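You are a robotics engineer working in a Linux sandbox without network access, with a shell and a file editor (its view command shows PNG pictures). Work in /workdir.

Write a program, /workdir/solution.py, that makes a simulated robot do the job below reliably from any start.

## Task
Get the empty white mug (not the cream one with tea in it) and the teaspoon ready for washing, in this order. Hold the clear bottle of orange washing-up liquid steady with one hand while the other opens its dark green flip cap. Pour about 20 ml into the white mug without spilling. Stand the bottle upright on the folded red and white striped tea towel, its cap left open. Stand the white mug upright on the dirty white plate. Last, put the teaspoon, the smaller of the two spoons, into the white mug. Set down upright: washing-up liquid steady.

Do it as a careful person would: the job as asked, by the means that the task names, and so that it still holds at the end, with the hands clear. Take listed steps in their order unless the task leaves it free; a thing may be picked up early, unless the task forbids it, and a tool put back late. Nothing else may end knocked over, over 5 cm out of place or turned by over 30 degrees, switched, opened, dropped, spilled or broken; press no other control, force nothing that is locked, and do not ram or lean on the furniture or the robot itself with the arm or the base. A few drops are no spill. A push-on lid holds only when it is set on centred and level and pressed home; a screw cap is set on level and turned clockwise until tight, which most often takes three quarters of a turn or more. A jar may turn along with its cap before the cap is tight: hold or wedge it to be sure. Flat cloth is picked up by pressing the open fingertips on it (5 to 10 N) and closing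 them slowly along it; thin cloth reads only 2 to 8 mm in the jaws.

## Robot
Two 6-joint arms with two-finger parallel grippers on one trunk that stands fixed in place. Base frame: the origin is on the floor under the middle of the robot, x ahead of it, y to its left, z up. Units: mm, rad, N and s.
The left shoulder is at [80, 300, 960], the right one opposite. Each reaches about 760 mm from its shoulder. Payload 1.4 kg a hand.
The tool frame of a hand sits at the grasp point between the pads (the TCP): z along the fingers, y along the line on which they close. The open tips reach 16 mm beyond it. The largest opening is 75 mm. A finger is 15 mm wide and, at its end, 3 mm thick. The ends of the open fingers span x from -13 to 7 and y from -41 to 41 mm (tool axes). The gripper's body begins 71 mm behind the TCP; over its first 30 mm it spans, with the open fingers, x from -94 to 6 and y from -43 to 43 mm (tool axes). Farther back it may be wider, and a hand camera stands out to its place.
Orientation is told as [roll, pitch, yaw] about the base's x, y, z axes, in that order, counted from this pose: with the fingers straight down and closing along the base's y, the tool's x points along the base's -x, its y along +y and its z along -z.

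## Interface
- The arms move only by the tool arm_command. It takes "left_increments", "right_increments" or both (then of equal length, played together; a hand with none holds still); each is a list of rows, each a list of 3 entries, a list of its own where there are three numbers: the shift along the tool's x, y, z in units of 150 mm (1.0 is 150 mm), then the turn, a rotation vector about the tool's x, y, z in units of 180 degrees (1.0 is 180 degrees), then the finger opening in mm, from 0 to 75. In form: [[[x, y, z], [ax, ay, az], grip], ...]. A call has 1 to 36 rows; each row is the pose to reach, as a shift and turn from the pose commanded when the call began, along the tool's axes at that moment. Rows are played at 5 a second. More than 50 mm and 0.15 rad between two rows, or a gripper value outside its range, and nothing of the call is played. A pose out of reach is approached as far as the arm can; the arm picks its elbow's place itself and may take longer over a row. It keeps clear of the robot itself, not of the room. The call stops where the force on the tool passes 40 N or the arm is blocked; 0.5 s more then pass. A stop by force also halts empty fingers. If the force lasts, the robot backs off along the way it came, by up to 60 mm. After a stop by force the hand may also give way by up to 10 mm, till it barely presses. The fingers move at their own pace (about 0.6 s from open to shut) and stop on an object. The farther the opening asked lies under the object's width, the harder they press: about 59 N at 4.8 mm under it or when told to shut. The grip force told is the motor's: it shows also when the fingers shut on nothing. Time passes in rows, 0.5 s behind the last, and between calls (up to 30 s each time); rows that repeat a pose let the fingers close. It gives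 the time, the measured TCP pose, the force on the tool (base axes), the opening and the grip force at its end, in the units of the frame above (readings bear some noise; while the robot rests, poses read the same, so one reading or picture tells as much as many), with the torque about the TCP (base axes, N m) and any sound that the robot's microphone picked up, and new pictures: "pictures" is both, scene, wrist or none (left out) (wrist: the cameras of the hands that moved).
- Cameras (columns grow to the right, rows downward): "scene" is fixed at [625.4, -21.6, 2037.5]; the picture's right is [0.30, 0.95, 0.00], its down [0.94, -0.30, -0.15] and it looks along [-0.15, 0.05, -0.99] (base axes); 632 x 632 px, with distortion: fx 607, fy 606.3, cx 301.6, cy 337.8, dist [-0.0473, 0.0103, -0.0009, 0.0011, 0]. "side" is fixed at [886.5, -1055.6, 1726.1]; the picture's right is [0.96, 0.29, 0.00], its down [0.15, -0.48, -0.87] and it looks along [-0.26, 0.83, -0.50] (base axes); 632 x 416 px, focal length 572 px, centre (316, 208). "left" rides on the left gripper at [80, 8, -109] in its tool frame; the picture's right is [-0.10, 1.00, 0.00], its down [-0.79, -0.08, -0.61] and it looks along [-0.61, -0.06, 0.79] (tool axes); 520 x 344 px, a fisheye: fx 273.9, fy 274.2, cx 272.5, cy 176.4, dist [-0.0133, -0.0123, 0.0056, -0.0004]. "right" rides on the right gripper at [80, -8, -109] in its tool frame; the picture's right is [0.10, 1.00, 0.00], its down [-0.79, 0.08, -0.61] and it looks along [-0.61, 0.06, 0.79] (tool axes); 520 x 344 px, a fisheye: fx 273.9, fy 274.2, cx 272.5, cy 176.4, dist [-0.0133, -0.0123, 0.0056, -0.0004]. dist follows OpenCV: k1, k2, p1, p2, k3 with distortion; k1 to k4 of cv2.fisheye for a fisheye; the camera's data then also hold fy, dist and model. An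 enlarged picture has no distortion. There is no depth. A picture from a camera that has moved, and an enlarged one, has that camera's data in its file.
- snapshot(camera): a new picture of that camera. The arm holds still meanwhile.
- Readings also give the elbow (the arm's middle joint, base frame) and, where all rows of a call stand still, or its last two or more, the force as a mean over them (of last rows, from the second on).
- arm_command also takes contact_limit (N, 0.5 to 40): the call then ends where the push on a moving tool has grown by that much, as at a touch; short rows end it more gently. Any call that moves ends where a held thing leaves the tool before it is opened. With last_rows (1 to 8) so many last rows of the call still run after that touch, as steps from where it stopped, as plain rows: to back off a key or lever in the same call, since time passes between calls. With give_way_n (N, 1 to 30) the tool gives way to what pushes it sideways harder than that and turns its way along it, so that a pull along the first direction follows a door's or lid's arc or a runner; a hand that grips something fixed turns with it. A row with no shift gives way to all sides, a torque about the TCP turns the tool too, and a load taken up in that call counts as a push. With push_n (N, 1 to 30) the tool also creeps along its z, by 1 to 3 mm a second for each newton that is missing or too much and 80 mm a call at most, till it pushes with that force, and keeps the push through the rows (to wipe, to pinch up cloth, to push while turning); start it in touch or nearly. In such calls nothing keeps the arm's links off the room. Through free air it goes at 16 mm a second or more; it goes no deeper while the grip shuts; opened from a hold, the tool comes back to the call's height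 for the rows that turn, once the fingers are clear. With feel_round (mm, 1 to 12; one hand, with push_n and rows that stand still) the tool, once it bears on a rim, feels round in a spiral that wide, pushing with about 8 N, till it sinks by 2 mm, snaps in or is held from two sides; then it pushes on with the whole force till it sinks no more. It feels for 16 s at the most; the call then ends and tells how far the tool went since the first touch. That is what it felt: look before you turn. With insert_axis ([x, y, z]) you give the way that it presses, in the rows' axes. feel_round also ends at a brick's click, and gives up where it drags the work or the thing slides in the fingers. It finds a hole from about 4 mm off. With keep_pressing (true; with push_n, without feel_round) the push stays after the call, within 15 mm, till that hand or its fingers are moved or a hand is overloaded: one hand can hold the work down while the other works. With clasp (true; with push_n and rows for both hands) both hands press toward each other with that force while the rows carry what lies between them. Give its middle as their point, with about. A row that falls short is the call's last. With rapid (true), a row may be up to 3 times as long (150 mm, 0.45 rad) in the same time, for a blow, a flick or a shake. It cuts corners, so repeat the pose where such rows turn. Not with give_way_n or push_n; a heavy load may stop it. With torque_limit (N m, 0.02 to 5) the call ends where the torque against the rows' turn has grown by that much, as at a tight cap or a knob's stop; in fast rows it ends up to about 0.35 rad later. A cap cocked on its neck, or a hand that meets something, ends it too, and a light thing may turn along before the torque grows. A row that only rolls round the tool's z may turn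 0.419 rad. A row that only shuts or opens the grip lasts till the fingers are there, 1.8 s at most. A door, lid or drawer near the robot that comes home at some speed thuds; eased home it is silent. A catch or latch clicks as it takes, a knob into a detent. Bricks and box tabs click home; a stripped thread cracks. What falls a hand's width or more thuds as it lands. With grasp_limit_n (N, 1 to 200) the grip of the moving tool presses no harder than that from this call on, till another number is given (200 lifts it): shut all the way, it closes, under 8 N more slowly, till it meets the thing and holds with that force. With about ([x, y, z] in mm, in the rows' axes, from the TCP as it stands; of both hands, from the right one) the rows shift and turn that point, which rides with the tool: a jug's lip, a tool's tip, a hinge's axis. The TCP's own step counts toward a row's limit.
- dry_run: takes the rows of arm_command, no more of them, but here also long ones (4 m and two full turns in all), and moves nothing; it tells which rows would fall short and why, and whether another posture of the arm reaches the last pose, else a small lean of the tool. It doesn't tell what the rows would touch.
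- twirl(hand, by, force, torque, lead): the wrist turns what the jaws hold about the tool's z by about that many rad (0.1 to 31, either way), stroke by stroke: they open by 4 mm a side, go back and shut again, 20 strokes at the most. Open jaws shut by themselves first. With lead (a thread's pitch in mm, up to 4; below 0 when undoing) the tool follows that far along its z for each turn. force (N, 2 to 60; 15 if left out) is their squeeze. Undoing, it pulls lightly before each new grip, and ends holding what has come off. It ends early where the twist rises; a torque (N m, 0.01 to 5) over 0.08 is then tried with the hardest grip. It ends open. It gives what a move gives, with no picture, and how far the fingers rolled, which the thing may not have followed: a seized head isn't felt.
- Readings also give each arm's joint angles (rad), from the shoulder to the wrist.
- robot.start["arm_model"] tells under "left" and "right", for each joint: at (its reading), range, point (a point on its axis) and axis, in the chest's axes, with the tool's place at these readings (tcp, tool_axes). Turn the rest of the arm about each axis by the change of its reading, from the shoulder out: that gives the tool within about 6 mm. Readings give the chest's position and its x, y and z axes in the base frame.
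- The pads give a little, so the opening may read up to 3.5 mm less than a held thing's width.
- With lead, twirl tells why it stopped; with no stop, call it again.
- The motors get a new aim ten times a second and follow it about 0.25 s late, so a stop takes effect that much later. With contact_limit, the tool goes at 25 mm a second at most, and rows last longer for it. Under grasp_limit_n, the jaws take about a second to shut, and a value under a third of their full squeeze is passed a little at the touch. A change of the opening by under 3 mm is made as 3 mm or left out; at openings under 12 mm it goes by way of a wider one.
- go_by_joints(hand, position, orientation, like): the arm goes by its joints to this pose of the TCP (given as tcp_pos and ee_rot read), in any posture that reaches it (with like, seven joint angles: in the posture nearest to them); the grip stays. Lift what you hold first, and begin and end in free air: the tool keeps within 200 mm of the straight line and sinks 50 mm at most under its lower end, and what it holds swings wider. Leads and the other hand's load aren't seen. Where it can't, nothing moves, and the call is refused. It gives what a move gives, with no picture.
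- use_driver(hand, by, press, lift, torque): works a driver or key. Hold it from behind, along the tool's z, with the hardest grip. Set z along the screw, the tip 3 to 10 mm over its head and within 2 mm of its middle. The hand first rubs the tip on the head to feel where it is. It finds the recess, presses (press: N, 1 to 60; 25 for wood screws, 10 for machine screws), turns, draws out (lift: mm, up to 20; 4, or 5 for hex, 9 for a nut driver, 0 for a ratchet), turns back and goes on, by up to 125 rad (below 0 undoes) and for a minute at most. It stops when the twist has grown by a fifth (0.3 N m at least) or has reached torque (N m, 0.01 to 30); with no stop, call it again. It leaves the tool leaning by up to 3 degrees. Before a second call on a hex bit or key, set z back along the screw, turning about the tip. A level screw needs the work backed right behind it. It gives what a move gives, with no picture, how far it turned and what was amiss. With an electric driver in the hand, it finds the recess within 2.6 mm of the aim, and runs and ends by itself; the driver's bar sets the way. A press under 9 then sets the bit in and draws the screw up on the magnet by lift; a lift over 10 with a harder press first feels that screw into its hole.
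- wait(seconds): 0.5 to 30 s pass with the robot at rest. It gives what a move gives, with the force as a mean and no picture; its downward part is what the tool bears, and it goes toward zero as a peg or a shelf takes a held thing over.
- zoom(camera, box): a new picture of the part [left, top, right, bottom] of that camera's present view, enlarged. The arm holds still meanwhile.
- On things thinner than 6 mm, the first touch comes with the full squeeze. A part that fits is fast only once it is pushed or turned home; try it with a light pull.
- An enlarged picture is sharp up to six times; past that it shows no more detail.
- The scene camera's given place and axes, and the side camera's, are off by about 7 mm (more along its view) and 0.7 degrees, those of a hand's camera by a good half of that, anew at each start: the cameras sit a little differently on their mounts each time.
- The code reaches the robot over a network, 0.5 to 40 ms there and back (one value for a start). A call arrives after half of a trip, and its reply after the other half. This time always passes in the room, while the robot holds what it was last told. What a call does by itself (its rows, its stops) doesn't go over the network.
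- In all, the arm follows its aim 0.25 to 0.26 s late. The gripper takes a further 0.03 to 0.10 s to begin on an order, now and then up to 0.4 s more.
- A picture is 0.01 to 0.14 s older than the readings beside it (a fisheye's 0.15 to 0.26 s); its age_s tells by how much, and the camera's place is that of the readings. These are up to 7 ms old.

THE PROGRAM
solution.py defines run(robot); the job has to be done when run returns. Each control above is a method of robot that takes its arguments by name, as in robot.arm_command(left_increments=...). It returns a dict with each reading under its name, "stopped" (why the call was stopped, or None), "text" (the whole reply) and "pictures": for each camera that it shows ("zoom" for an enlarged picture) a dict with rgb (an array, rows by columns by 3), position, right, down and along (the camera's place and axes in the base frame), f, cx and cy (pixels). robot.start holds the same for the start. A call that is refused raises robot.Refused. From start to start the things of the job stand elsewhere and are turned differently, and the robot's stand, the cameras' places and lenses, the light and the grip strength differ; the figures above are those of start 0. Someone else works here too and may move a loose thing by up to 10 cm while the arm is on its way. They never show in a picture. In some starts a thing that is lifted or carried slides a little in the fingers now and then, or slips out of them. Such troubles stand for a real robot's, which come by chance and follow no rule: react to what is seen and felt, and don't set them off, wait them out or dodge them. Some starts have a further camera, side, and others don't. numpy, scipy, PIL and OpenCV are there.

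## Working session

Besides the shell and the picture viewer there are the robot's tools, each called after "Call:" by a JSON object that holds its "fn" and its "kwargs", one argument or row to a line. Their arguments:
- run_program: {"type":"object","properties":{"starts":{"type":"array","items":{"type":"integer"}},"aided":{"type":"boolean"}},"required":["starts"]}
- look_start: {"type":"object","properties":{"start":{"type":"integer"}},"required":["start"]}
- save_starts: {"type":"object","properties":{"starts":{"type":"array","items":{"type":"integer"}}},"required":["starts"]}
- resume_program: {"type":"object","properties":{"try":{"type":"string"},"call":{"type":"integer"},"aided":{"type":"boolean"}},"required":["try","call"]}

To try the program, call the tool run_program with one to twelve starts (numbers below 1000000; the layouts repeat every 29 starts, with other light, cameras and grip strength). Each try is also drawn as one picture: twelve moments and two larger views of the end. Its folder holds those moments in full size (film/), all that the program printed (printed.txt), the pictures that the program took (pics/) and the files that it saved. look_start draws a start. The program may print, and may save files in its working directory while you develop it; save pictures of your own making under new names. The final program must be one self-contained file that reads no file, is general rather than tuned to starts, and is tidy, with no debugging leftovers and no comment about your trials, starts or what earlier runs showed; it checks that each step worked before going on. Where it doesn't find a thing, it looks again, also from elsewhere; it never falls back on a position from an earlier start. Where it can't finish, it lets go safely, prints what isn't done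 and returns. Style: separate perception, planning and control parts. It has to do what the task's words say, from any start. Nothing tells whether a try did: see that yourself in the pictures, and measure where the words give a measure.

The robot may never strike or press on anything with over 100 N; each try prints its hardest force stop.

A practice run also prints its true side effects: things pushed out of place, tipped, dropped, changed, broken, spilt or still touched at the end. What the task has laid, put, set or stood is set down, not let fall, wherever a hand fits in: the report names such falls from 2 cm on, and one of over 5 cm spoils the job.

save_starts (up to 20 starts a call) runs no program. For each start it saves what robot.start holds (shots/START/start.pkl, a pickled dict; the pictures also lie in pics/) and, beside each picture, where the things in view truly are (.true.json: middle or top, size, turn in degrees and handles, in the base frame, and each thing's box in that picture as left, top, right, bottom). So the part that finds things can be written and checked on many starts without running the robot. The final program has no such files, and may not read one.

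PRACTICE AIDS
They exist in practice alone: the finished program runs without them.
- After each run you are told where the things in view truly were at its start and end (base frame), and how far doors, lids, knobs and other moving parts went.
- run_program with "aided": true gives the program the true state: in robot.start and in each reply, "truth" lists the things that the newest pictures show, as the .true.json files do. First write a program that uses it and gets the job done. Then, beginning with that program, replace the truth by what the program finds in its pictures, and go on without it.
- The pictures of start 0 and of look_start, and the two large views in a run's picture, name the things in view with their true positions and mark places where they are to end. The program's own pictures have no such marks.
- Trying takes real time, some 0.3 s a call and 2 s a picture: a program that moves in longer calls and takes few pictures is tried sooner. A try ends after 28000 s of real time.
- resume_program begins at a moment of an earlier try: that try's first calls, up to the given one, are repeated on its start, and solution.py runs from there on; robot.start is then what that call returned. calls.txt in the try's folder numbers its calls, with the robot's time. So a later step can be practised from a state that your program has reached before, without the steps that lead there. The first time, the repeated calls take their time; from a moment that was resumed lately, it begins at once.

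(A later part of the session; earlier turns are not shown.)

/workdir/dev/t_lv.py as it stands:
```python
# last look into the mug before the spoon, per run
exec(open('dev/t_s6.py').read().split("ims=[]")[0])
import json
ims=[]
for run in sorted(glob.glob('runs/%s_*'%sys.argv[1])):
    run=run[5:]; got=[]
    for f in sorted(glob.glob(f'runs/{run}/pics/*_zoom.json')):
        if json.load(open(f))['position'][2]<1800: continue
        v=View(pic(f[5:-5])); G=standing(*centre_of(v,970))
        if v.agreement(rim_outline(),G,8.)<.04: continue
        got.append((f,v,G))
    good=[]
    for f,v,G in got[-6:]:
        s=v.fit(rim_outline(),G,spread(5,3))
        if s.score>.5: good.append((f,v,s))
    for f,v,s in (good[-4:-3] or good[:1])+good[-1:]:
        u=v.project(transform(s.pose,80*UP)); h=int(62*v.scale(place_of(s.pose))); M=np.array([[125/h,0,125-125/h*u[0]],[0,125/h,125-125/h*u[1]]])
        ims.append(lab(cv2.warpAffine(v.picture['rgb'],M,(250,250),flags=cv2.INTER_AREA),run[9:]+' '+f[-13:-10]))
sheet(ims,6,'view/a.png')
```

```bash
cd /workdir && ls runs/066_start291 runs/064_start29; cat dev/peek.py dev/lk.py dev/drop.py; sed -n 60,200p dev/harness.py; sed -n 340,515p src/20_perception.py
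```

```text
runs/064_start29:
calls.txt
film
film.png
pics
printed.txt
solution.py

runs/066_start291:
calls.txt
film
film.png
pics
printed.txt
solution.py

def run(robot):
    np.set_printoptions(precision=1,suppress=True,linewidth=200)
    R=dict(robot.start); R.update(robot.wait(seconds=0.5))
    for side in ('left','right'):
        k=Kinematics(side,R['chest position']); q=np.delete(np.array(R[side+'_joint angles']),2); p=k.pose(q)
        print(side,'q',q.round(4).tolist(),'tcp',place_of(p),'axes',p[:3,:3].T.round(2).tolist(),'gap',R[side+'_opening'],'F',R[side+'_force'])
    for cam in ('scene','side'):
        try: r=robot.snapshot(camera=cam)
        except Exception as e: print(e); continue
        for t in r['truth']:
            if cam=='scene' and t['name'] in ('washing-up liquid bottle','flip lid','mug','teaspoon'): print({k:v for k,v in t.items() if k not in('box',)})
        v=View(r['pictures'][cam]); 
        c=[t['centre'] for t in r['truth'] if t['name']==PEEK]
        if c: robot.zoom(camera=cam,box=v.box(np.array(c[0]),90))
PEEK='teaspoon'

# ---- lookout test
def run(robot):
    j=Job(robot)
    for arm in j.arms:
        arm.glide(shift(-30, 0, 125) @ arm.pose, BRISK); arm.follow(np.linspace(arm.joints, PARKED, 30), BRISK)
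    j.survey(); ref=dict(j.scene.poses); sc=dict(j.eyes.scores)
    print({k:place_of(v)[:2].astype(int).tolist() for k,v in ref.items()})
    for arm,lookout in product(j.arms,LOOKOUTS):
        arm.follow(np.linspace(arm.joints, lookout, 30), BRISK); line=[]
        for name in ('plate','towel','bottle','mug','spoon'):
            j.scene.poses.update(ref); del j.scene.poses[name]; j.eyes.scores.clear()
            if name!='plate' or True:
                try: ok=j.eyes.find(name,arm)
                except Exception as e: line.append('%s EXC %r'%(name,e)); continue
                if ok: line.append('%s %.2f d%d'%(name,j.eyes.scores[name],length(place_of(j.scene.poses[name]-ref[name]))))
        print(arm.side,np.abs(arm.joints-lookout).max().round(2),line)
        j.scene.poses.update(ref)
        arm.follow(np.linspace(arm.joints, PARKED, 30), BRISK)

# ---- practice: let the spoon fall near the mug and see whether it is recovered
ROUNDS=8; DROPS=[4]; DR=np.random.default_rng(int(time.time()))
_und=Job.undone
Job.undone=lambda self:[s for s in _und(self) if 'mug on' in s[0] or 'teaspoon' in s[0]]
_carry=Job.carry
def carry(self,arm,goal):
    if arm.held!='spoon' or goal[2,2]>.9 or DROPS[0]<=0: return _carry(self,arm,goal)
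    DROPS[0]-=1; self.lift(arm); arm.follow(self.planner.free_way(arm,arm.model.solve(goal@arm.grasp)[0])[:1].repeat(2,0))
    path=self.planner.free_way(arm,arm.model.solve(goal@arm.grasp)[0])
    d=length(place_of(arm.model.pose(path)@inverse(arm.grasp)-self.scene.poses['mug'])[:,:2]); want=DR.uniform(55,105)
    n=np.flatnonzero(d>want); n=n[-1] if len(n) else len(path)//2
    arm.follow(path[:n+2],BRISK); arm.slipped=True; arm.fingers(14); self.link.call('wait',seconds=1); say('DROP at',int(d[n]),'z',int(arm.pose[2,3]))
    self.eyes.picture('scene'); raise Trouble('the spoon was let fall')
Job.carry=carry
_search=Job.search; LOST=[0]
def search(self,name):
    try: _search(self,name)
    except Trouble:
        say('LOST',T('spoon'),T('plate')); raise SystemExit
    if name=='spoon':
        p=self.scene.poses['spoon']; t=TRUTH['spoon']; off=place_of(self.scene.poses['plate'])[:2]-TRUTH['plate']['centre'][:2]
        say('SPOON r',int(length(np.subtract(t['centre'],TRUTH['plate']['centre'])[:2])),'err',transform(p,[0,0,7])-[*off,0]-t['centre'],'pitch %d'%np.degrees(np.arcsin(p[2,0])),'tilt',t.get('tilt'),'yaw',int(np.degrees(yaw_of(p))),t.get('yaw'),'%.2f'%self.eyes.scores['spoon'],T('plate'))
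Job.search=search
    old=getattr(cls,name)
    def new(self,*a,**k):
        r=old(self,*a,**k); after(self,r,*a,**k); return r
    setattr(cls,name,new)
_T=Trouble.__init__
def ti(self,*a): _T(self,*a); say('TROUBLE',*a)
Trouble.__init__=ti
wrapm(Job,'grip',lambda j,r,arm,name,g:say('gripped',arm.side,name,'NECK'*bool(by_collar(g)),hd(arm.pose),'gap',arm.gap,'miss',place_of(inverse(j.scene.poses[name]@g)@arm.pose)))
wrapm(Job,'set_down',lambda j,r,arm,spot,*a:say('set',arm.held,desc(spot),'miss',place_of(arm.pose@inverse(arm.grasp))-place_of(spot)))
LASTN={}
def noted(e,r,name,s,arm):
    o=LASTN.get(name); LASTN[name]=s.pose
    if r and o is not None and length(place_of(o-s.pose))<4 and s.lid in (None,0): return
    if r and o is not None and length(place_of(o-s.pose))<4 and LASTN.get('lid')==s.lid: return
    if s.lid is not None: LASTN['lid']=s.lid
    say('note' if r else 'NOTSEEN',name,desc(s.pose),'%.2f'%s.score,'' if s.lid is None else 'lid %d'%np.degrees(s.lid),T(name).split('@')[1] if name in('bottle','mug','spoon') else '')
wrapm(Eyes,'note',noted)
_mf=mug_floor
def mug_floor(view,mug):
    fl=_mf(view,mug); rim=transform(mug, ring(MUG_RADIUS - 1.6, MUG_HEIGHT)); t=np.percentile(warmth(view.colours(fl)),95) - np.median(warmth(view.colours(rim)))
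    if abs(t-LASTN.get('tint',9))>.08: say('tint %.2f n%d'%(t,len(fl)))
    LASTN['tint']=t; return fl
def mm(e,r):
    if 'mouth' in LASTN: c=r-LASTN['mouth']; say('mouth change %.3f'%np.mean(abs(c-np.median(c,0)).max(-1)>.3))
    LASTN['mouth']=r
wrapm(Eyes,'mug_mouth',mm)
_cf=Eyes.confirm
def cf(self,name,balls):
    pic=self.picture; keep=[]
    self.picture=lambda c:(keep.append(pic(c)),keep[-1])[1]
    try: _cf(self,name,balls)
    finally:
        del self.picture; view,pose=View(keep[0]),self.scene.poses[name]; o=outline_of(name,view,pose); o=o[unhidden(view,transform(pose,o[:,0]),balls)]
        say('confirm',name,len(o),*(['%.2f/%.2f'%(view.agreement(o,pose,1.5),self.overview.agreement(o,pose,1.5))] if len(o) else []))
Eyes.confirm=cf
_lift=Job.lift
def lift(self,arm):
    was=arm.lifted; _lift(self,arm)
    if not was: say('lifted',arm.held,'w %.1f'%arm.weight,'z',(arm.pose@inverse(arm.grasp))[2,3].round(),'gap',arm.gap)
Job.lift=lift
_wp=Eyes.watch_pouring
def wp(self,arm):
    b=arm.pose@inverse(arm.grasp)
    try: _wp(self,arm)
    finally: L=dict(fit.last,name='pour',call=call.n,pose=b); LOG.append(L); say('watch %.2f'%L['score'],transform(L['found']-b,COLLAR_TOP*UP),np.degrees(L['twist'][3:]))
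Eyes.watch_pouring=wp
wrapm(Arm,'fingers',lambda a,r,o,*x,**k:o==0 and __import__('sys')._getframe(2).f_code.co_name=='pinch_lid' and say('pinch',a.gap))
wrapm(Eyes,'look_at_lid',lambda e,r:say('lid %d'%np.degrees(e.scene.lid_angle)))
_sv=Job.survey
def sv(self,*a,**k):
    r=_sv(self,*a,**k)
    if not hasattr(self,'dumped') and 'plate' in TRUTH:
        self.dumped=1; sc=self.scene; pickle.dump((dict(sc.poses),sc.clutter,sc.bare,np.r_[place_of(sc.poses['plate'])[:2]-TRUTH['plate']['centre'][:2],0]),open('scene.pkl','wb'))
    return r
Job.survey=sv
def run(robot):
    truth_of(robot.start); t0=time.process_time()
    try: j=Job(robot); j.run()
    except SystemExit: pass
    finally: dump(); say('cpu %.0f'%(time.process_time()-t0))
    plate_rim = transform(poses["plate"], ring(PLATE_RADIUS - 9, PLATE_RIM - 3))
    if view.shows(plate_rim).sum() < 6:
        return []
    white = np.median(view.colours(plate_rim[view.shows(plate_rim)]), 0)
    band = np.vstack([ring(MUG_RADIUS + 1, 0)[[*range(48), 0]], ring(MUG_BORE - 2, 0)[[0, *range(47, -1, -1)]]])
    scores, _ = match_map(brightness(view.colours(grid_points(MUG_HEIGHT))), [stencil(band)])
    ranked = []
    for cell in peaks(scores, 8):
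        mug = view.fit(strokes(ring(MUG_RADIUS, MUG_HEIGHT), 48), standing(*GRID[cell]), spread(3))
        rim, inside = (np.median(view.colours(transform(mug.pose, ring(radius, MUG_HEIGHT))), 0) - white
                       for radius in (MUG_RADIUS - 2, 16))
        off_white = max(-0.1 - brightness(rim), brightness(rim) - 0.4, 0) + max(-1.1 - inside[1], 0)
        near_last = "mug" in poses and length(place_of(mug.pose - poses["mug"])) < 140
        ranked.append((mug.score - 3 * abs(warmth(rim)) - 2 * off_white + 0.25 * near_last, mug.pose))
    return [pose for merit, pose in sorted(ranked, key=lambda entry: -entry[0])[:1] if merit > 0.3]


def find_worktop(view):
    """Each cell's distance beyond the front edge: the line where the warm floor gives way to the cool stone."""
    seen = view.shows(grid_points(0))
    slope = np.stack(gradients(blur(warmth(view.colours(grid_points(0))), 2))[::-1], -1)[seen]
    fall, places = -slope / (length(slope)[:, None] + 0.01), GRID[seen]
    strong = length(fall) > 0.3
    lines = []
    for normal in ring(1, 0, 720)[np.r_[-160:160], :2]:
        votes = np.bincount((places[strong] @ normal / 4).clip(0).astype(int), fall[strong] @ normal, 160)[40:160]
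        lines.append((votes.max(), *normal, 4 * (np.argmax(votes) + 40.5)))
    _, x, y, distance = max(lines)
    return GRID @ [x, y] - distance


def along_sight(view, points, height=WORKTOP):
    """Where the lines of sight to points cross a height."""
    eye = place_of(view.camera)
    return (eye + (points - eye) * (eye[2] - height) / np.maximum(eye[2] - points[:, 2:], 1))[:, :2]


def covered(view, points):
    """The cells that a convex body hides or covers in the picture."""
    corners = cv2.convexHull(np.int32(cells(along_sight(view, points))))
    return cv2.fillConvexPoly(np.zeros(GRID.shape[:2], np.uint8), corners, 1)


def beside(view, poses, margin=12):
    """The cells in view where none of these things is seen."""
    taken = np.max([covered(view, hull_of(name, pose)) for name, pose in poses.items()], 0)
    return view.shows(grid_points(0)) & (cv2.dilate(taken, disc(margin)) == 0)


def find_clutter(view, searched):
    """The searched cells that other things take up. Marks too small to be things are left out."""
    across, down = gradients(blur(view.colours(grid_points(0)), 0.8))
    steepness = np.sqrt((across ** 2 + down ** 2).sum(-1))
    grain = cv2.medianBlur(np.uint8(steepness.clip(0, 0.04) * 5000), 45) / 5000
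    edges = np.uint8((steepness > np.maximum(3.6 * grain, 0.06)) & searched)
    labels, _ = ndimage.label(cv2.morphologyEx(edges, cv2.MORPH_CLOSE, disc(4)))
    spans = [max(side.stop - side.start for side in box) * CELL for box in ndimage.find_objects(labels)]
    return ndimage.binary_fill_holes(np.array([0, *spans])[labels] > 72)


def spoon_shapes(feature):
    """For each cell, how well the teaspoon's shape fits a feature there, and at which yaw."""
    yaws = np.arange(0, 2 * np.pi, rad(4))
    scores, best = match_map(feature, [stencil(spoon_corners(), yaw) for yaw in yaws])
    return scores, yaws[best]


def spot_fallen_spoon(view, earlier):
    """Where something like the teaspoon has come or gone since an earlier picture, whatever it lies on.
    Its bowl may be hidden, at either end of the handle."""
    change = view.colours(grid_points(14)) - earlier.colours(grid_points(14))
    scores, yaws = spoon_shapes(abs(change - np.median(change, (0, 1))).max(-1).clip(0.1, 0.45))
    on_worktop = (find_worktop(view) > -20) & view.shows(grid_points(0))
    return [standing(*GRID[cell], yaws[cell]) @ end for cell in peaks(scores * on_worktop, 3)
            for end in (np.eye(4), shift(-47) @ turn("z", np.pi))]


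def spot_spoon(view, poses):
    """The likeliest places of the teaspoon, among those seen steeply enough for its shape to show.
    Longer cutlery runs on beyond the shape's ends."""
    others = {name: pose for name, pose in poses.items() if name != "spoon"}
    on_worktop, eye = find_worktop(view) > 10, place_of(view.camera)
    steep = length(GRID - eye[:2]) < 1.3 * (eye[2] - WORKTOP)
    colour = view.colours(grid_points(8))
    contrast = colour - cv2.medianBlur(np.uint8(colour * 45), 35) / np.float32(45)
    feature = np.minimum(abs(brightness(contrast)) + 2 * abs(warmth(contrast)), 0.45)
    scores, yaws = spoon_shapes(feature)
    feature *= beside(view, others) & on_worktop
    beyond = np.array([(x, y, 0) for x in range(76, 100, 2) for y in range(-14, 15, 2)])
    ranked = []
    for cell in peaks(scores * (beside(view, others, 0) & on_worktop & steep), 20):
        spoon = standing(*GRID[cell], yaws[cell])
        ends = look_up(feature, cells(transform(spoon @ turn("z", np.array([0, np.pi])), beyond)))
        profiles = ends.reshape(2, 12, 15).mean(1)
        running_on = (profiles[:, 3:-3].max(1) - profiles.min(1)).max()
        strayed = length(place_of(spoon - poses.get("spoon", spoon))) > 140
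        ranked.append((scores[cell] - running_on - 0.15 * strayed, spoon))
    return [pose for _, pose in sorted(ranked, key=lambda entry: -entry[0])[:6]]


# --- Close looks


def green_pixels(view):
    return np.float32(blur(tealness(view.colour), 2) > 0.08)


def measure_bottle(view, guess, play=np.pi):
    """The bottle's pose, turned by play at most from the guess, and its lid's angle. An open lid has to look green;
    a shut one may be white with glare."""
    green = green_pixels(view)
    by_green = view.only(ndimage.distance_transform_edt(1 - green) < 6 * view.scale(transform(guess, COLLAR_TOP * UP)))
    guess = by_green.fit(cap_outline(view, guess), guess, spread(16)).pose
    guess = view.fit(cap_outline(view, guess), guess, spread(1.5)).pose
    turned, sightings = guess @ turn("z", np.arange(-play, play, rad(4))), []
    for lid in rad([0, 15, 30, 45, 60, 80, 100, 120, 132, 143]):
        best = max(turned, key=lambda pose: view.agreement(bottle_outline(view, pose, lid), pose, 2.0))
        for pose in best @ turn("z", np.array([0, np.pi] if play > 2 else [0])):
            seen = view.fit(bottle_outline(view, pose, lid), pose, spread(1, yaw=0.05))
            lid_face = view.project(transform(seen.pose @ hinged(lid), ring(8, LID_TOP - 4)))
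            off_colour = lid > rad(70) and look_up(green, lid_face).mean() < 0.3
            sightings.append(replace(seen, lid=lid, score=seen.score - 0.12 * off_colour))
    return max(sightings, key=lambda sighting: sighting.score)


def measure_tilted_cap(view, guess, lid_angle):
    """The pose of the bottle that is about to pour. The cap's edges look alike, so it is first placed by its colour."""
    collar = np.vstack([ring(radius, height, 16) for radius in (8, COLLAR_RADIUS) for height in (197, 205, COLLAR_TOP)])
    lid = np.vstack([ring(radius, height, 12) for radius in (6, LID_RADIUS) for height in (COLLAR_TOP, LID_TOP)])
    body = np.vstack([collar, transform(hinged(lid_angle), lid)])
    outline = np.vstack([cap_outline(view, guess), lid_outline(view, guess, lid_angle)])
    steps = np.arange(-48, 49, 1.5)
    poses = shift(steps[:, None], steps).reshape(-1, 4, 4) @ guess
    cover = look_up(green_pixels(view), view.project(transform(poses, body))).mean(-1)
    best = np.argmax(cover + 1.5 * view.agreement(outline, poses, 3.0))
    cap = view.fit(outline, poses[best], spread(1.5, 1, 0.04, 0.04))
    return replace(cap, score=min(cap.score, cover[best]))


def measure_mug(view, guess):
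    mug = view.fit(rim_outline(), guess, spread(5))
    turned = mug.pose @ turn("z", np.arange(0, 2 * np.pi, rad(3)))
    sides = np.vstack([strokes([(44, y, 82), (56, y, 84), (68, y, 78)], 8, closed=False) for y in (-6.5, 6.5)])
    top, left, right = (brightness(view.colours(transform(turned, sides[:8, 0] * [1, y, 1]))) for y in (0, -2, 2))
    standing_out = np.minimum(top - left, 0.4).mean(-1) + np.minimum(top - right, 0.4).mean(-1)
    return Sighting(turned[np.argmax(view.agreement(sides, turned, 2.0) + standing_out)], mug.score)


def measure_spoon(view, guess):
    """The teaspoon's pose; it may lie rolled to a side. Along other cutlery its outline fits without the bowl,
    or worse than a larger one; along the towel's stripes the bowl is red."""
    flat = strokes(spoon_corners(), 130)
    outlines = [transform(shift(z=8) @ turn("x", roll) @ shift(z=-8), flat) for roll in rad([0, -18, 18])]
    spoon, outline = max(((view.fit(outline, guess, spread(5, yaw=0.06)), outline) for outline in outlines),
                         key=lambda entry: entry[0].score)
    bowl = view.agreement(outline[flat[:, 0, 0] > 23], spoon.pose)
    enlarged = flat * LARGER_SPOON_LENGTH / SPOON_LENGTH
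    larger = max(view.fit(enlarged, spoon.pose @ shift(x), spread(4, yaw=0.03)).score for x in (-24, 24))
    red = np.percentile(redness(view.colours(transform(spoon.pose, spoon_corners()[7:-7] * [1, 0.6, 1]))), 75) > 0.3
    return replace(spoon, score=min(spoon.score, 1.3 * bowl) * (spoon.score > larger and not red))


def mouth_of(view, mug):
    """The colours at points all over the mug's mouth."""
    points = np.vstack([ring(radius, MUG_HEIGHT, 3 * radius) for radius in range(2, 34, 2)])
    return look_up(blur(view.colour, 2), view.project(place_of(mug) + points))


def mug_floor(view, mug):
    """Points of the mug's floor that the camera sees through its mouth."""
    points = transform(mug, np.vstack([ring(radius, MUG_FLOOR + 4) for radius in (8, 16, 22, 28, 33)]))
    in_mouth = along_sight(view, points, place_of(mug)[2] + MUG_HEIGHT)
    return points[length(in_mouth - place_of(mug)[:2]) < MUG_BORE - 4]


def outline_of(part, view, pose, lid_angle=0.0):
```

```bash
cd /workdir && cat src/40_control.py; sed -n 1,135p src/30_planning.py
```

```text
# ======================================================================================
# Control: moving the soft arms
# ======================================================================================

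BRISK, STEADY, GENTLE = 36.0, 22.0, 9.0


class Stopped(Trouble):
    """The robot has ended a move by itself."""


class Link:
    """The line to the robot; it keeps the newest readings."""

    def __init__(self, robot):
        self.robot = robot
        self.readings = dict(robot.start)
        self.arms = [Arm(self, side) for side in ("left", "right")]

    def attempt(self, control, **arguments):
        """The reply to a call, or None if it is refused."""
        try:
            reply = getattr(self.robot, control)(**arguments)
        except self.robot.Refused:
            return None
        self.readings.update(reply)
        return reply

    def call(self, control, **arguments):
        reply = self.attempt(control, **arguments)
        if reply is None:
            raise Trouble(f"{control} was refused")
        return reply


class Arm:
    """Follows joint paths, aiming beyond them by what friction and the load take away."""

    STIFFNESS = np.array([40.0, 40.0, 40.0, 10.0, 10.0, 10.0])
    FRICTION = np.array([4.0, 9.0, 8.0, 9.0, 6.0, 6.0]) / 1000
    ROCKING = np.outer(np.linspace(2.5, 0, 11) * (-1) ** np.arange(11), FRICTION * [1, 1, -1, 1, 1, 1])
    MOST_BIAS, ROWS_PER_CALL, TURN_PER_MM = 0.025, 36, 0.0036

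    def __init__(self, link, side):
        self.link, self.side = link, side
        self.nominal, self.model = (Kinematics(side, link.readings["chest position"]) for _ in range(2))
        self.aim = self.joints
        self.bias = np.zeros(6)
        self.heading = np.zeros(6)
        self.opening = 75.0
        self.weight, self.weight_centre = 0.0, np.zeros(3)
        self.held, self.grasp, self.width = None, None, None
        self.lifted = self.slipped = False

    @property
    def joints(self):
        return np.delete(np.array(self.link.readings[self.side + "_joint angles"]), 2)

    @property
    def pose(self):
        return self.model.pose(self.joints)

    @property
    def gap(self):
        return self.link.readings[self.side + "_opening"]

    @property
    def laden(self):
        return self.weight > 1

    def sag(self, joints):
        """How far each joint gives under one newton of load."""
        return -self.model.jacobian(joints, self.weight_centre)[..., 2] / 1000 / self.STIFFNESS

    def follow(self, path, pace=STEADY, weight=None, free=True):
        """Follow a joint path. weight is the load at its end; free says that nothing is touched there."""
        before, self.weight = self.weight, self.weight if weight is None else weight
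        path = self._paced(path, pace)
        weights = np.linspace(before, self.weight, len(path) + 1)[1:]
        self._play(path + self._lead(path) - weights[:, None] * self.sag(path))
        if free:
            if not self.laden and abs(path[-1] - self.joints).max() > 0.02:
                self._hop(self.aim)
            self._learn(path[-1] - self.joints)

    def trace(self, poses, pace=STEADY, **options):
        path, slack = self.model.solve(poses)
        if slack.min() < -0.12:
            raise Trouble(f"the {self.side} hand cannot reach along its way")
        self.follow(path, pace, **options)

    def glide(self, pose, pace=STEADY, **options):
        self.trace(straight(self.pose, pose), pace, **options)

    def settle(self, pose, tolerance=2.0):
        """Come to rest within tolerance of a pose in free air. A light hand rocks its joints out of their friction."""
        for _ in range(3 if self.laden else 5):
            miss = inverse(self.pose) @ pose
            distance = length(place_of(miss))
            if distance < tolerance and length(rotation_vector(miss)) < max(0.02, tolerance / 120):
                return
            if self.laden or distance > 8:
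                self.glide(pose, GENTLE)
            else:
                goal, self.heading = self.model.solve(pose)[0], np.zeros(6)
                self._play_rows(goal + self.bias + self.ROCKING)
                self._learn(goal - self.joints)

    def touch_down(self, pose, above, below=27, yielding=3.5):
        """Sink in steps from above a pose to below it, or till the hand trails by yielding more than it did."""
        self.glide(shift(z=above) @ pose, GENTLE, free=False)
        lags = [place_of(self.pose - pose)[2] - above]
        for height in np.arange(above - 5, -below, -5):
            self.trace(straight(shift(z=height + 5) @ pose, shift(z=height) @ pose), GENTLE, free=False)
            lags.append(place_of(self.pose - pose)[2] - height)
            if lags[-1] > max(min(lags), 0) + yielding:
                break

    def bear_down(self, depth):
        """Give up the load's weight and aim that much lower than the hand is."""
        self.glide(shift(z=-depth) @ self.pose, GENTLE, weight=0.0, free=False)

    def beat(self, poses):
        """Pass through these poses at five a second."""
        path = self.model.solve(poses)[0]
        self._play_rows(path + self._lead(path) - self.weight * self.sag(path), rapid=True)

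    def fingers(self, opening, squeeze=200):
        self.opening = float(opening)
        self._send(np.array([self.aim] * 3), grasp_limit_n=squeeze)

    def take(self, name, grasp):
        self.held, self.grasp, self.width = name, grasp, self.gap
        self.lifted = self.slipped = False

    def release(self, opening):
        self.held, self.weight = None, 0.0
        self.fingers(opening)

    def regain(self):
        """A stop leaves the motors' aim unknown: set it anew, so that the arm stays where it is."""
        self.aim = self.joints
        self._go_by_joints(self.joints + self.bias - self.weight * self.sag(self.joints))

    def _play(self, aims):
        """Rows take the lag of a laden arm for a blockage, so that one goes in hops."""
        if not self.laden:
            return self._play_rows(aims)
        for aim in aims:
            if not self._hop(aim):
                self._play_rows([aim])

    def _play_rows(self, aims, rapid=False):
        """Send the motors through these joint angles, one row each where a row can step that far."""
        aims = np.vstack([self.aim, aims])
        travel, spin = self._steps(aims)
        parts = np.ceil(np.maximum(travel / 48, spin / 0.145).clip(1e-9) / (3 if rapid else 1)).astype(int)
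        rows = np.concatenate([np.linspace(a, b, n + 1)[1:] for a, b, n in zip(aims, aims[1:], parts)])
        for batch in np.array_split(rows, -(-len(rows) // self.ROWS_PER_CALL)):
            self._send(batch, rapid=rapid)

    def _send(self, aims, **options):
        rows = [[(place_of(move) / 150).tolist(), (rotation_vector(move) / np.pi).tolist(), self.opening]
                for move in inverse(self.nominal.pose(self.aim)) @ self.nominal.pose(aims)]
        reply = self.link.call("arm_command", **{self.side + "_increments": rows}, **options)
        self.aim = aims[-1]
        self._check(reply)

    def _hop(self, aim):
        """Set the motors' aim outright, and tell whether the robot allowed it."""
        reply = self._go_by_joints(aim)
        if reply:
            self._check(reply)
        return bool(reply)

    def _go_by_joints(self, aim):
        pose = self.nominal.pose(aim)
        angles = Rotation.from_matrix(pose[:3, :3] * [-1, 1, -1]).as_euler("xyz")
        reply = self.link.attempt("go_by_joints", hand=self.side, position=place_of(pose).tolist(),
                                  orientation=angles.tolist(), like=np.insert(aim, 2, 0).tolist())
        if reply:
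            self.aim = aim
        return reply

    def _check(self, reply):
        slipped = self.held and not self.slipped and self.gap < max(self.width - 8, 0.8)
        if slipped:
            self.slipped = True
        if reply["stopped"]:
            for arm in self.link.arms:
                arm.regain()
        if slipped:
            raise Trouble(f"the {self.held} has slipped")
        if reply["stopped"]:
            raise Stopped(f"the {self.side} arm {reply['stopped']}")

    def _learn(self, miss):
        """Put a miss down to the load as far as it fits, and else to a bias of the joints."""
        if self.laden:
            sag = self.sag(self.joints)
            extra = -0.6 * (sag @ miss) / (sag @ sag)
            self.weight, miss = self.weight + extra, miss + extra * sag
        self.bias = (self.bias + 0.5 * miss).clip(-self.MOST_BIAS, self.MOST_BIAS)

    def _steps(self, path):
        poses = self.nominal.pose(path)
        moves = inverse(poses[:-1]) @ poses[1:]
        return length(place_of(moves)), length(rotation_vector(moves))

    def _paced(self, path, pace):
        """The path in rows of at most pace mm, eased at both ends, or in somewhat longer hops."""
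        travel, spin = self._steps(path)
        along = np.concatenate([[0], np.cumsum(np.maximum(travel, spin / self.TURN_PER_MM) + 1e-6)])
        if self.laden or along[-1] < 6:
            speed = np.ones(int(along[-1] / pace / 1.5) + 1)
        else:
            rows = np.arange(int(along[-1] / pace + 2.5))
            speed = np.minimum(np.minimum(rows, rows[::-1]) + 1, 3)
        marks = np.cumsum(speed) / speed.sum() * along[-1]
        return np.stack([np.interp(marks, along, joint) for joint in path.T], -1)

    def _lead(self, path):
        """The learnt bias, and a lead over friction in the way that each joint last moved."""
        last, leads = self.joints, []
        for joints in path:
            moving = abs(joints - last) > 0.0015
            self.heading = np.where(moving, np.sign(joints - last), self.heading)
            last = np.where(moving, joints, last)
            leads.append(self.bias + self.FRICTION * (1 + self.weight / 5) * self.heading)
        return np.array(leads)


# ======================================================================================
# Planning: which hand takes a thing how, where it goes, and by which way
# ======================================================================================

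CLUTTER_HEIGHT, LIFT = 105.0, 32.0
LEAST_ROOM, AMPLE_ROOM = 7.0, 30.0
OPENING = {"bottle": 75.0, "mug": 32.0, "spoon": 27.0}
TIGHT_OPENING = {"bottle": 62.0, "mug": 22.0, "spoon": 17.0}
LID_OPENING, LID_LIFT = 60.0, rad(40)
LID_MOVES = ("poised", "pinch", "lifted", "behind", "swept", "withdrawn")
TIP_CORNER = shift(7.0, 0.0, 16.0)
# The height that a hand aims at to look at a thing, and its pitch then.
VIEWS = {"bottle": (135, rad(25)), "mug": (MUG_HEIGHT, rad(58)), "plate": (PLATE_RIM, rad(62)), "spoon": (5, rad(65))}

# Things as obstacles: upright prisms round a line, as (from, to, hollow radius, thickness, bottom, top).
PRISMS = {
    "bottle": [((-19, 0), (19, 0), 0, 23, 0, 182), ((0, 0), (0, 0), 0, 18, 182, 223)],
    "open lid": [((0, 14), (0, 30), 0, 13, 210, 236)],
    "mug": [((0, 0), (0, 0), 37.7, 2, 0, MUG_HEIGHT), ((40, 0), (70, 0), 0, 8, 0, 87)],
    "plate": [((0, 0), (0, 0), *part) for part in ((94, 6, 0, PLATE_RIM), (82, 6, 0, 14), (70, 6, 0, 10),
                                                   (0, 64, 0, PLATE_WELL))],
    "towel": [((0, 0), (0, 0), 0, 90, 0, TOWEL_HEIGHT)] + [((-68, y), (68, -y), 0, 17, 0, TOWEL_HEIGHT)
                                                          for y in (-68, 68)],
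    "spoon": [((-62, 0), (58, 0), 0, 12, 0, 14)],
}

# Whatever moves is a set of balls (x, y, z, radius).
BALLS = {
    "bottle": np.array([(x, 0, z, 23) for x in (-19, 19) for z in (20, 55, 90, 125, 160)]
                       + [(0, 0, 200, 18), (0, 27, 222, 14)]),
    "mug": np.array([(*point, 15) for z in (14, 48, 81) for point in ring(25, z, 6)]
                    + [(60, 0, 35, 18), (60, 0, 68, 18)]),
    "spoon": np.array([(-66, 0, 3, 4), (-40, 0, 5, 4), (-15, 0, 9, 4), (10, 0, 12, 4), (44, 0, 12, 13),
                       (64, 0, 10, 6)]),
}
FINGER = np.array([(x, radius, z, radius) for z, radius, xs in
                   ((14, 2, (5, -3)), (0, 3, (4, -14)), (-20, 5.5, (1.5, -15, -30)), (-38, 8, (-1, -25, -48)),
                    (-57, 11, (-4, -30, -56, -83))) for x in xs])
HAND = np.array([(x, y, -81, 10) for x in (-4, -30, -57, -84) for y in (-33, 0, 33)]
                + [(-44, 0, -118, 31), (-44, 0, -166, 42), (-80, 0, -101, 19),
                   (30, 0, -112, 8), (55, 0, -117, 8), (88, 8, -121, 17), (88, -8, -121, 17)])
LINKS = {1: np.array([(0, 0, z, 44) for z in (150, 205, 264)]),
         2: np.array([(0, 0, z, 42) for z in (55, 110, 160, 205)]),
         3: np.array([(0, 0, 0, 48)]),
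         4: np.array([(-40, 0, 0, 38)])}
MAST = np.array([(-30, 0, z, 45) for z in range(950, 1600, 50)], float)


def placed(pose, balls):
    centres = transform(pose, balls[:, :3])
    return np.concatenate([centres, np.broadcast_to(balls[:, 3:], centres.shape[:-1] + (1,))], -1)


def arm_balls(model, joints, opening, load=None):
    """The arm, fingers first, with a load of (name, grasp)."""
    frames = model.frames(joints)
    finger = FINGER + [0, opening / 2, 0, 0]
    parts = [placed(frames[-1], np.vstack([finger, finger * [1, -1, 1, 1], HAND]))]
    parts += [placed(frames[index], balls) for index, balls in LINKS.items()]
    if load is not None:
        parts.append(placed(frames[-1] @ inverse(load[1]), BALLS[load[0]]))
    return np.concatenate(parts, -2)


def prism_distance(sideways, height, bottom, top):
    upward = np.maximum(height - top, bottom - height)
    return np.hypot(np.maximum(sideways, 0), np.maximum(upward, 0)) + np.minimum(np.maximum(sideways, upward), 0)


def ball_distance(balls, others):
    """The least gap between two sets of balls."""
    a, b = balls[..., :3], others[..., :3]
    squares = (a * a).sum(-1)[..., None] + (b * b).sum(-1)[..., None, :] - 2 * a @ np.swapaxes(b, -1, -2)
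    return (np.sqrt(abs(squares)) - balls[..., 3:] - others[..., None, :, 3]).min((-1, -2))


def grasps_of(name):
    """The ways to hold a thing, as tool poses in its frame, and what each costs."""
    if name == "bottle":
        ways = [(turn("z", end) @ shift(-4, 0, height) @ pointing(skew, rad(pitch)),
                 (height - 134) / 80 + pitch / 30 + 2 * abs(skew))
                for end, (height, pitch), skew in
                product((0, np.pi), ((134, 0), (144, 0), (144, 6)), rad([0, -10, 10]))]
        ways += [(turn("z", yaw) @ shift(13 - pitch / 6, 0, COLLAR_FOOT + 5.5) @ pointing(0, rad(pitch))
                  @ inverse(TIP_CORNER), 0.6 + pitch / 100)
                 for yaw, pitch in product(rad(np.arange(0, 360, 15)), (0, 20, 40))]
    elif name == "mug":
        ways = [(turn("z", angle) @ shift(MUG_BORE + 1, side * (62 - pitch) / 3, MUG_HEIGHT - 12 - pitch / 4)
                 @ pointing(side * np.pi / 2, rad(pitch)) @ inverse(TIP_CORNER), (60 - pitch) / 50)
                for angle, side, pitch in product(rad(np.arange(60, 301, 20)), (-1, 1), (30, 40, 50, 60))]
    else:
        pitches = (45, 55, 64, 72, 80, 88)
        by_handle = [((along, 0, 0), 0, pitch, abs(pitch - 82) / 40 + 0.8 * (along < -40))
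                     for along, pitch in product((-56, -36, -26), pitches)]
        by_neck = [((4, -lean / 8, height), lean, pitch, abs(pitch - 80) / 100 + (lean / 20) ** 2 + height / 5)
                   for lean, pitch, height in product((0, -9, 9, -17, 17, -25, 25), pitches, (0, 5))]
        by_overhang = [((along, -lean / 8, -6), lean, pitch, (lean / 30) ** 2)
                       for along, lean, pitch in product((-58, -36), (0, -16, 16, -30, 30), (30, *pitches[::2]))]
        ways = [(shift(*tips) @ turn("x", rad(lean)) @ pointing(yaw, rad(pitch)) @ inverse(TIP_CORNER), cost)
                for (tips, lean, pitch, cost), yaw in product(by_handle + by_neck + by_overhang, (0, np.pi))]
    return np.array([way[0] for way in ways]), np.array([way[1] for way in ways])


def by_collar(grasp):
    return place_of(grasp)[..., 2] > COLLAR_FOOT


def poised(name, hand):
    """Where the hand waits before it closes in on a thing, and where it withdraws to."""
    back, up = {"bottle": (48, 0), "mug": (0, 48), "spoon": (0, 35), "spoon in mug": (40, 25)}[name]
    return shift(z=up) @ hand @ shift(z=-back)


def lid_moves(bottle, yaw):
    """The hand poses of LID_MOVES, from the yaw given in the bottle's frame: the lid is pinched and
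    lifted, and then swept over with one finger."""
    aim = pointing(yaw, rad(6))
    reach = 9 + 5 * np.maximum(-np.sin(yaw), 0)
    pinch = shift(reach * np.cos(yaw), reach * np.sin(yaw) - 1.6, COLLAR_TOP + 2.5) @ aim @ inverse(TIP_CORNER)
    finger = shift(-7, np.sign(np.cos(yaw)) * LID_OPENING / 2, -5)
    behind, swept = (shift(0, y, COLLAR_TOP + 14) @ aim @ finger for y in (-22, 40 - 12 * abs(np.sin(yaw))))
    moves = [pinch @ shift(z=-42), pinch, hinged(LID_LIFT) @ pinch, behind, swept,
             shift(z=22) @ swept @ shift(z=-35)]
    return bottle[..., None, :, :] @ np.stack(moves, -3)


def pouring(spot, tilt):
    """The bottle's poses at these tilts, beside a mug at spot; it tips toward the spot's -y."""
    marks = rad([0, 20, 45, 60, 72, 85, 110])
    aside = np.interp(tilt, marks, [135, 95, 48, 26, 20, 20, 21])
    height = np.interp(tilt, marks, [COLLAR_TOP + LIFT + 5, 242, 200, 162, 134, 124, 121])
    return spot[..., None, :, :] @ shift(0, aside, height) @ turn("x", tilt) @ shift(z=-COLLAR_TOP)


def spoon_in_mug(mug, toward, lean, spin, height):
```

```bash
cd /workdir && export PYTHONPATH=$PYTHONPATH:.:dev && python3 dev/t_lv.py 064 && cp view/a.png view/b.png && cat >> dev/peek.py <<'E'
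E
sed -i "s/'axes',p/'axes',p/" dev/peek.py && ./mk.sh peek && cat src/10_head.py | sed -n 1,110p
```

```text
"""Get the white mug and the teaspoon ready for washing.

The file has five parts: geometry, perception, planning, control and the job itself.
Lengths are in mm, angles in rad and forces in N. A pose is a 4x4 matrix in the base frame as the
scene camera measures it; each arm's model is shifted into that frame by what its hand camera sees.
"""
from contextlib import suppress
from dataclasses import dataclass, field, replace
from functools import cached_property
from itertools import product

import cv2
import numpy as np
from scipy import ndimage
from scipy.sparse.csgraph import dijkstra
from scipy.spatial.transform import Rotation

# ======================================================================================
# Geometry: the things, poses and the arms' kinematics
# ======================================================================================

rad = np.radians
UP = np.array([0.0, 0.0, 1.0])
WORKTOP = 900.0

# A thing's frame has its origin where it stands. Its x runs along the bottle's wide side (the
# cap's tab is toward -y, the hinge toward +y), toward the mug's handle or toward the spoon's bowl.
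BOTTLE_SECTIONS = ((41.4, 22.4, 4.0), (41.4, 22.4, 162.5), (37.0, 20.3, 178.0))
BOTTLE_THICKNESS = 44.6
FLANGE_RADIUS, COLLAR_RADIUS, COLLAR_FOOT, COLLAR_TOP = 18.2, 15.3, 194.5, 213.5
LID_RADIUS, LID_TOP, HINGE_OFFSET, SPOUT_RADIUS = 12.5, 222.2, 14.0, 3.7
TAB_REACH, TAB_HALF_WIDTH = 15.8, 6.3
MUG_RADIUS, MUG_BORE, MUG_HEIGHT, MUG_FLOOR = 39.4, 36.1, 95.0, 6.0
PLATE_RADIUS, PLATE_RIM, PLATE_WELL, WELL_RADIUS = 100.0, 19.0, 6.0, 62.0
TOWEL_SIDE, TOWEL_HEIGHT = 160.0, 16.0
SPOON_LENGTH, LARGER_SPOON_LENGTH = 140.0, 189.0
SUPPORT_HEIGHT = {"towel": TOWEL_HEIGHT, "plate": PLATE_WELL}
PARKED = np.array([0.0, -0.7, 1.9, 0.75, np.pi / 2, 0.0])


class Trouble(Exception):
    """A step did not go as planned."""


def shift(x=0.0, y=0.0, z=0.0):
    """Translations; the arguments broadcast."""
    x, y, z = np.broadcast_arrays(x, y, z)
    pose = np.zeros(x.shape + (4, 4)) + np.eye(4)
    pose[..., 0, 3], pose[..., 1, 3], pose[..., 2, 3] = x, y, z
    return pose


def turn(axis, angle):
    """Rotations about the axis "x", "y" or "z"."""
    i, j = {"x": (1, 2), "y": (2, 0), "z": (0, 1)}[axis]
    pose = np.zeros(np.shape(angle) + (4, 4)) + np.eye(4)
    pose[..., i, i] = pose[..., j, j] = np.cos(angle)
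    pose[..., j, i], pose[..., i, j] = np.sin(angle), -np.sin(angle)
    return pose


def standing(x, y, yaw=0.0, z=WORKTOP):
    return shift(x, y, z) @ turn("z", yaw)


def pointing(yaw, pitch):
    """Orientation of a hand whose fingers point toward yaw and downward by pitch."""
    return turn("z", yaw) @ turn("y", np.pi / 2 + np.asarray(pitch))


def inverse(pose):
    return np.linalg.inv(pose)


def place_of(pose):
    return pose[..., :3, 3]


def yaw_of(pose):
    return np.arctan2(pose[..., 1, 0], pose[..., 0, 0])


def transform(pose, points):
    """Points of a pose's frame in the outer frame."""
    points = np.asarray(points, float)
    if points.ndim == 1:
        return pose[..., :3, :3] @ points + pose[..., :3, 3]
    return points @ np.swapaxes(pose[..., :3, :3], -1, -2) + pose[..., None, :3, 3]


def wrap(angle):
    return (angle + np.pi) % (2 * np.pi) - np.pi


def length(vectors):
    return np.linalg.norm(vectors, axis=-1)


def rotation_vector(pose):
    return Rotation.from_matrix(pose[..., :3, :3]).as_rotvec()


def nudged(pose, centre, twists):
    """A pose after a shift and a turn about a centre, both in the outer frame's axes: [..., 6]."""
    moves = shift(*np.moveaxis(centre + twists[..., :3], -1, 0))
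    moves[..., :3, :3] = Rotation.from_rotvec(twists[..., 3:]).as_matrix()
    return moves @ shift(*-centre) @ pose


def straight(start, end):
```

View /workdir/view/b.png

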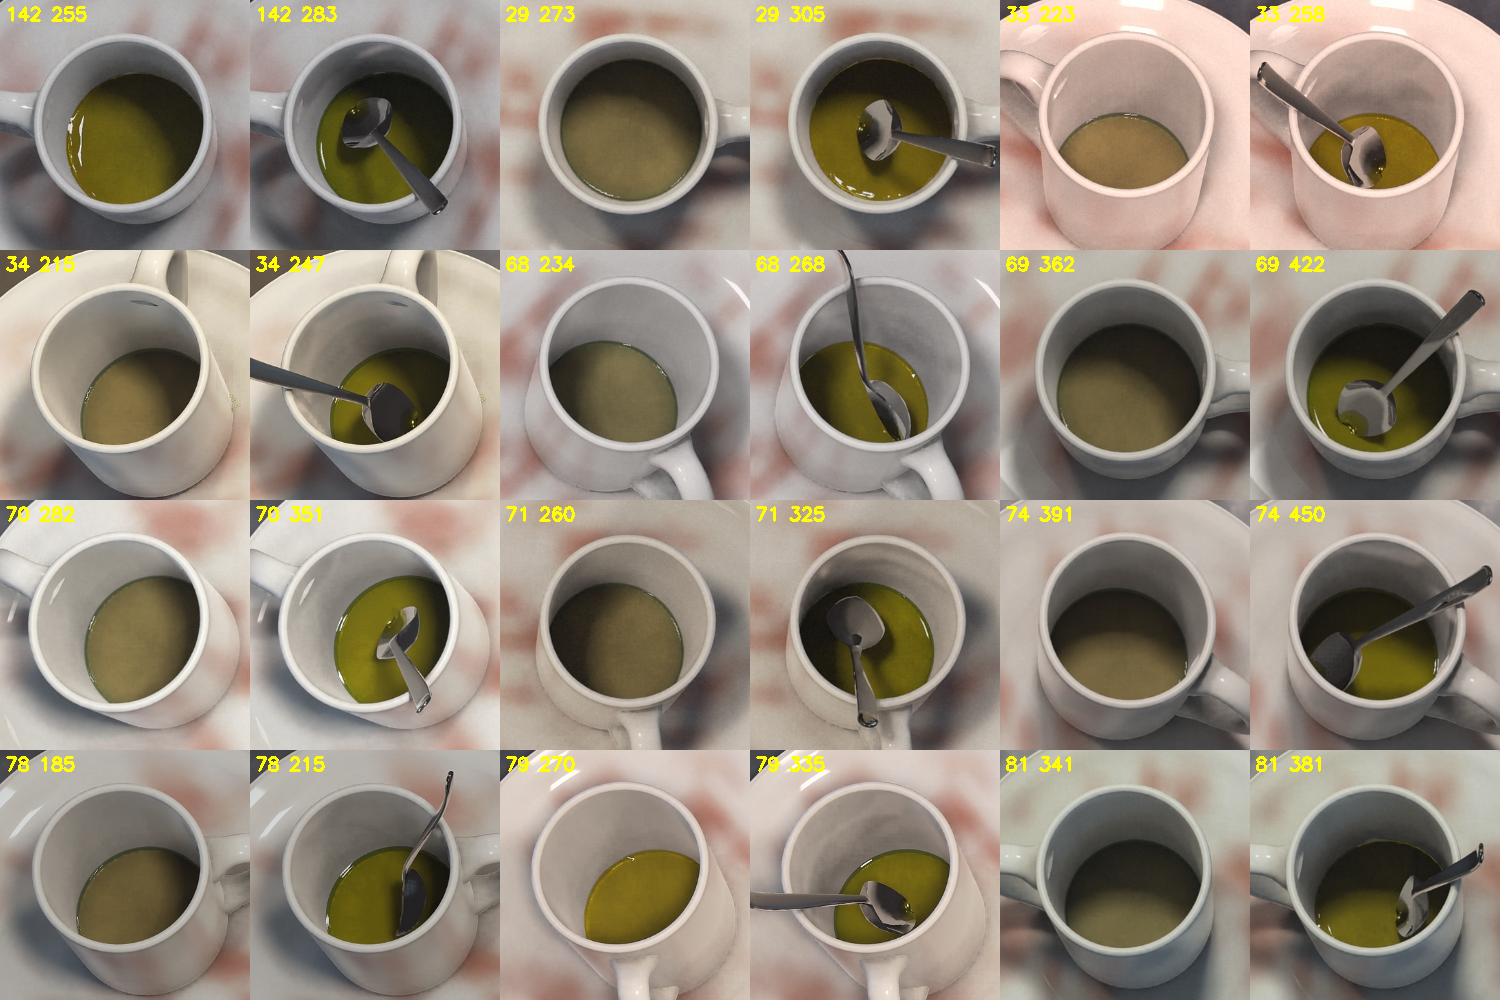

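Call:
{"fn": "resume_program", "kwargs": {
  "try": "066_start291",
  "call": 275,
  "aided": true
}}

```text
start 291: the program ran to its end; ended at 359 s after 5 calls; force stops 0; side effects: teaspoon used is still touched; picture: runs/067_start291/film.png
truly, at the start (base frame, mm): washing-up liquid bottle middle [552.0, 100.0, 1007.0], turned 33.0 degrees; flip lid middle [553.0, 99.0, 1118.0], turned to -0.0 degrees (shut 0.0, open 150.0); mug middle [584.0, 368.0, 947.0], turned 82.0 degrees; folded tea towel middle [723.0, -13.0, 908.0], turned -165.0 degrees; side plate middle [500.0, -108.0, 910.0], turned 88.0 degrees; teaspoon middle [582.0, -306.0, 907.0], turned -173.0 degrees; cutlery drawer middle [609.0, 150.0, 754.0], slid to 0.0 (shut 0.0, open 400.0); food cupboard door middle [424.0, -351.0, 503.0], turned to 0.0 degrees (shut 0.0, open 100.0); tumbler middle [600.0, -570.0, 946.0], turned -90.0 degrees; utensil drawer middle [608.0, 150.0, 600.0], slid to 0.0 (shut 0.0, open 400.0)
truly, at the end (base frame, mm): washing-up liquid bottle middle [718.0, -11.0, 1023.0], turned -9.0 degrees; flip lid middle [723.0, 17.0, 1135.0], turned to 150.0 degrees (shut 0.0, open 150.0); mug middle [499.0, -92.0, 954.0], turned 69.0 degrees; folded tea towel middle [724.0, -13.0, 908.0], turned -164.0 degrees; side plate middle [500.0, -108.0, 910.0], turned 88.0 degrees; teaspoon middle [444.0, -316.0, 925.0], turned -111.0 degrees; mug middle [740.0, -370.0, 947.0], turned -125.0 degrees; tumbler middle [600.0, -570.0, 946.0], turned -90.0 degrees; mug middle [780.0, -210.0, 947.0], turned -70.0 degrees; dish brush middle [730.0, -600.0, 920.0], turned -82.0 degrees; kettle switch middle [903.0, -325.0, 938.0], turned to 0.0 degrees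 (shut 0.0, open 14.0)
truly, parts that move: flip lid turns from 0 (shut) to 150 (open) degrees: -0 at the start, -0 to 150 on the way, 150 at the end; cutlery drawer slides from 0 (shut) to 400 (open) mm: 0 at the start, 0 to 0 on the way, 0 at the end; food cupboard door turns from 0 (shut) to 100 (open) degrees: 0 at the start, 0 to 0 on the way, 0 at the end; utensil drawer slides from 0 (shut) to 400 (open) mm: 0 at the start, 0 to 0 on the way, 0 at the end; kettle lid turns from 0 (shut) to 82 (open) degrees: -0 at the start, -0 to -0 on the way, -0 at the end; kettle switch turns from 0 (shut) to 14 (open) degrees: 0 at the start, 0 to 0 on the way, 0 at the end
left q [-0.012, -0.702, 1.908, 0.75, 1.567, -0.003] tcp [ 323.3  302.8 1174.2] axes [[-0.38, -0.0, -0.93], [-0.01, 1.0, 0.0], [0.93, 0.01, -0.38]] gap 32.1 F [0.0, 0.5, 1.2]
right q [0.136, 0.606, 1.155, 1.391, 1.55, -1.019] tcp [ 457.8 -279.6  948.8] axes [[-0.4, -0.91, -0.01], [-0.91, 0.4, 0.02], [-0.01, 0.02, -1.0]] gap 8.5 F [-5.5, -0.9, -2.2]
{'name': 'washing-up liquid bottle', 'centre': [718.0, -11.0, 1023.0], 'size': [82.0, 46.0, 214.0], 'yaw': -9.0, 'tilt': 0, 'foot_top_z': [917.0, 1130.0]}
{'name': 'flip lid', 'centre': [723.0, 17.0, 1135.0], 'handles': [[725.0, 30.0, 1140.0]], 'moves': 'turns', 'axis': [-0.99, 0.16, 0.0], 'pivot': [721.0, 2.0, 1131.0], 'now': 150.0, 'shut_open': [0.0, 150.0]}
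{'name': 'mug', 'centre': [499.0, -92.0, 954.0], 'size': [116.0, 78.0, 95.0], 'yaw': 69.0, 'tilt': 0, 'foot_top_z': [906.0, 1001.0], 'handles': [[518.0, -42.0, 962.0]]}
{'name': 'teaspoon', 'centre': [444.0, -316.0, 925.0], 'size': [140.0, 29.0, 14.0], 'yaw': -111.0, 'tilt': 20, 'foot_top_z': [894.0, 955.0], 'handles': [[450.0, -299.0, 931.0]]}
{'name': 'mug', 'centre': [740.0, -370.0, 947.0], 'size': [116.0, 78.0, 95.0], 'yaw': -125.0, 'tilt': 0, 'foot_top_z': [900.0, 995.0], 'handles': [[709.0, -414.0, 955.0]]}
{'name': 'mug', 'centre': [780.0, -210.0, 947.0], 'size': [116.0, 78.0, 95.0], 'yaw': -70.0, 'tilt': 0, 'foot_top_z': [900.0, 995.0], 'handles': [[798.0, -260.0, 955.0]]}
```

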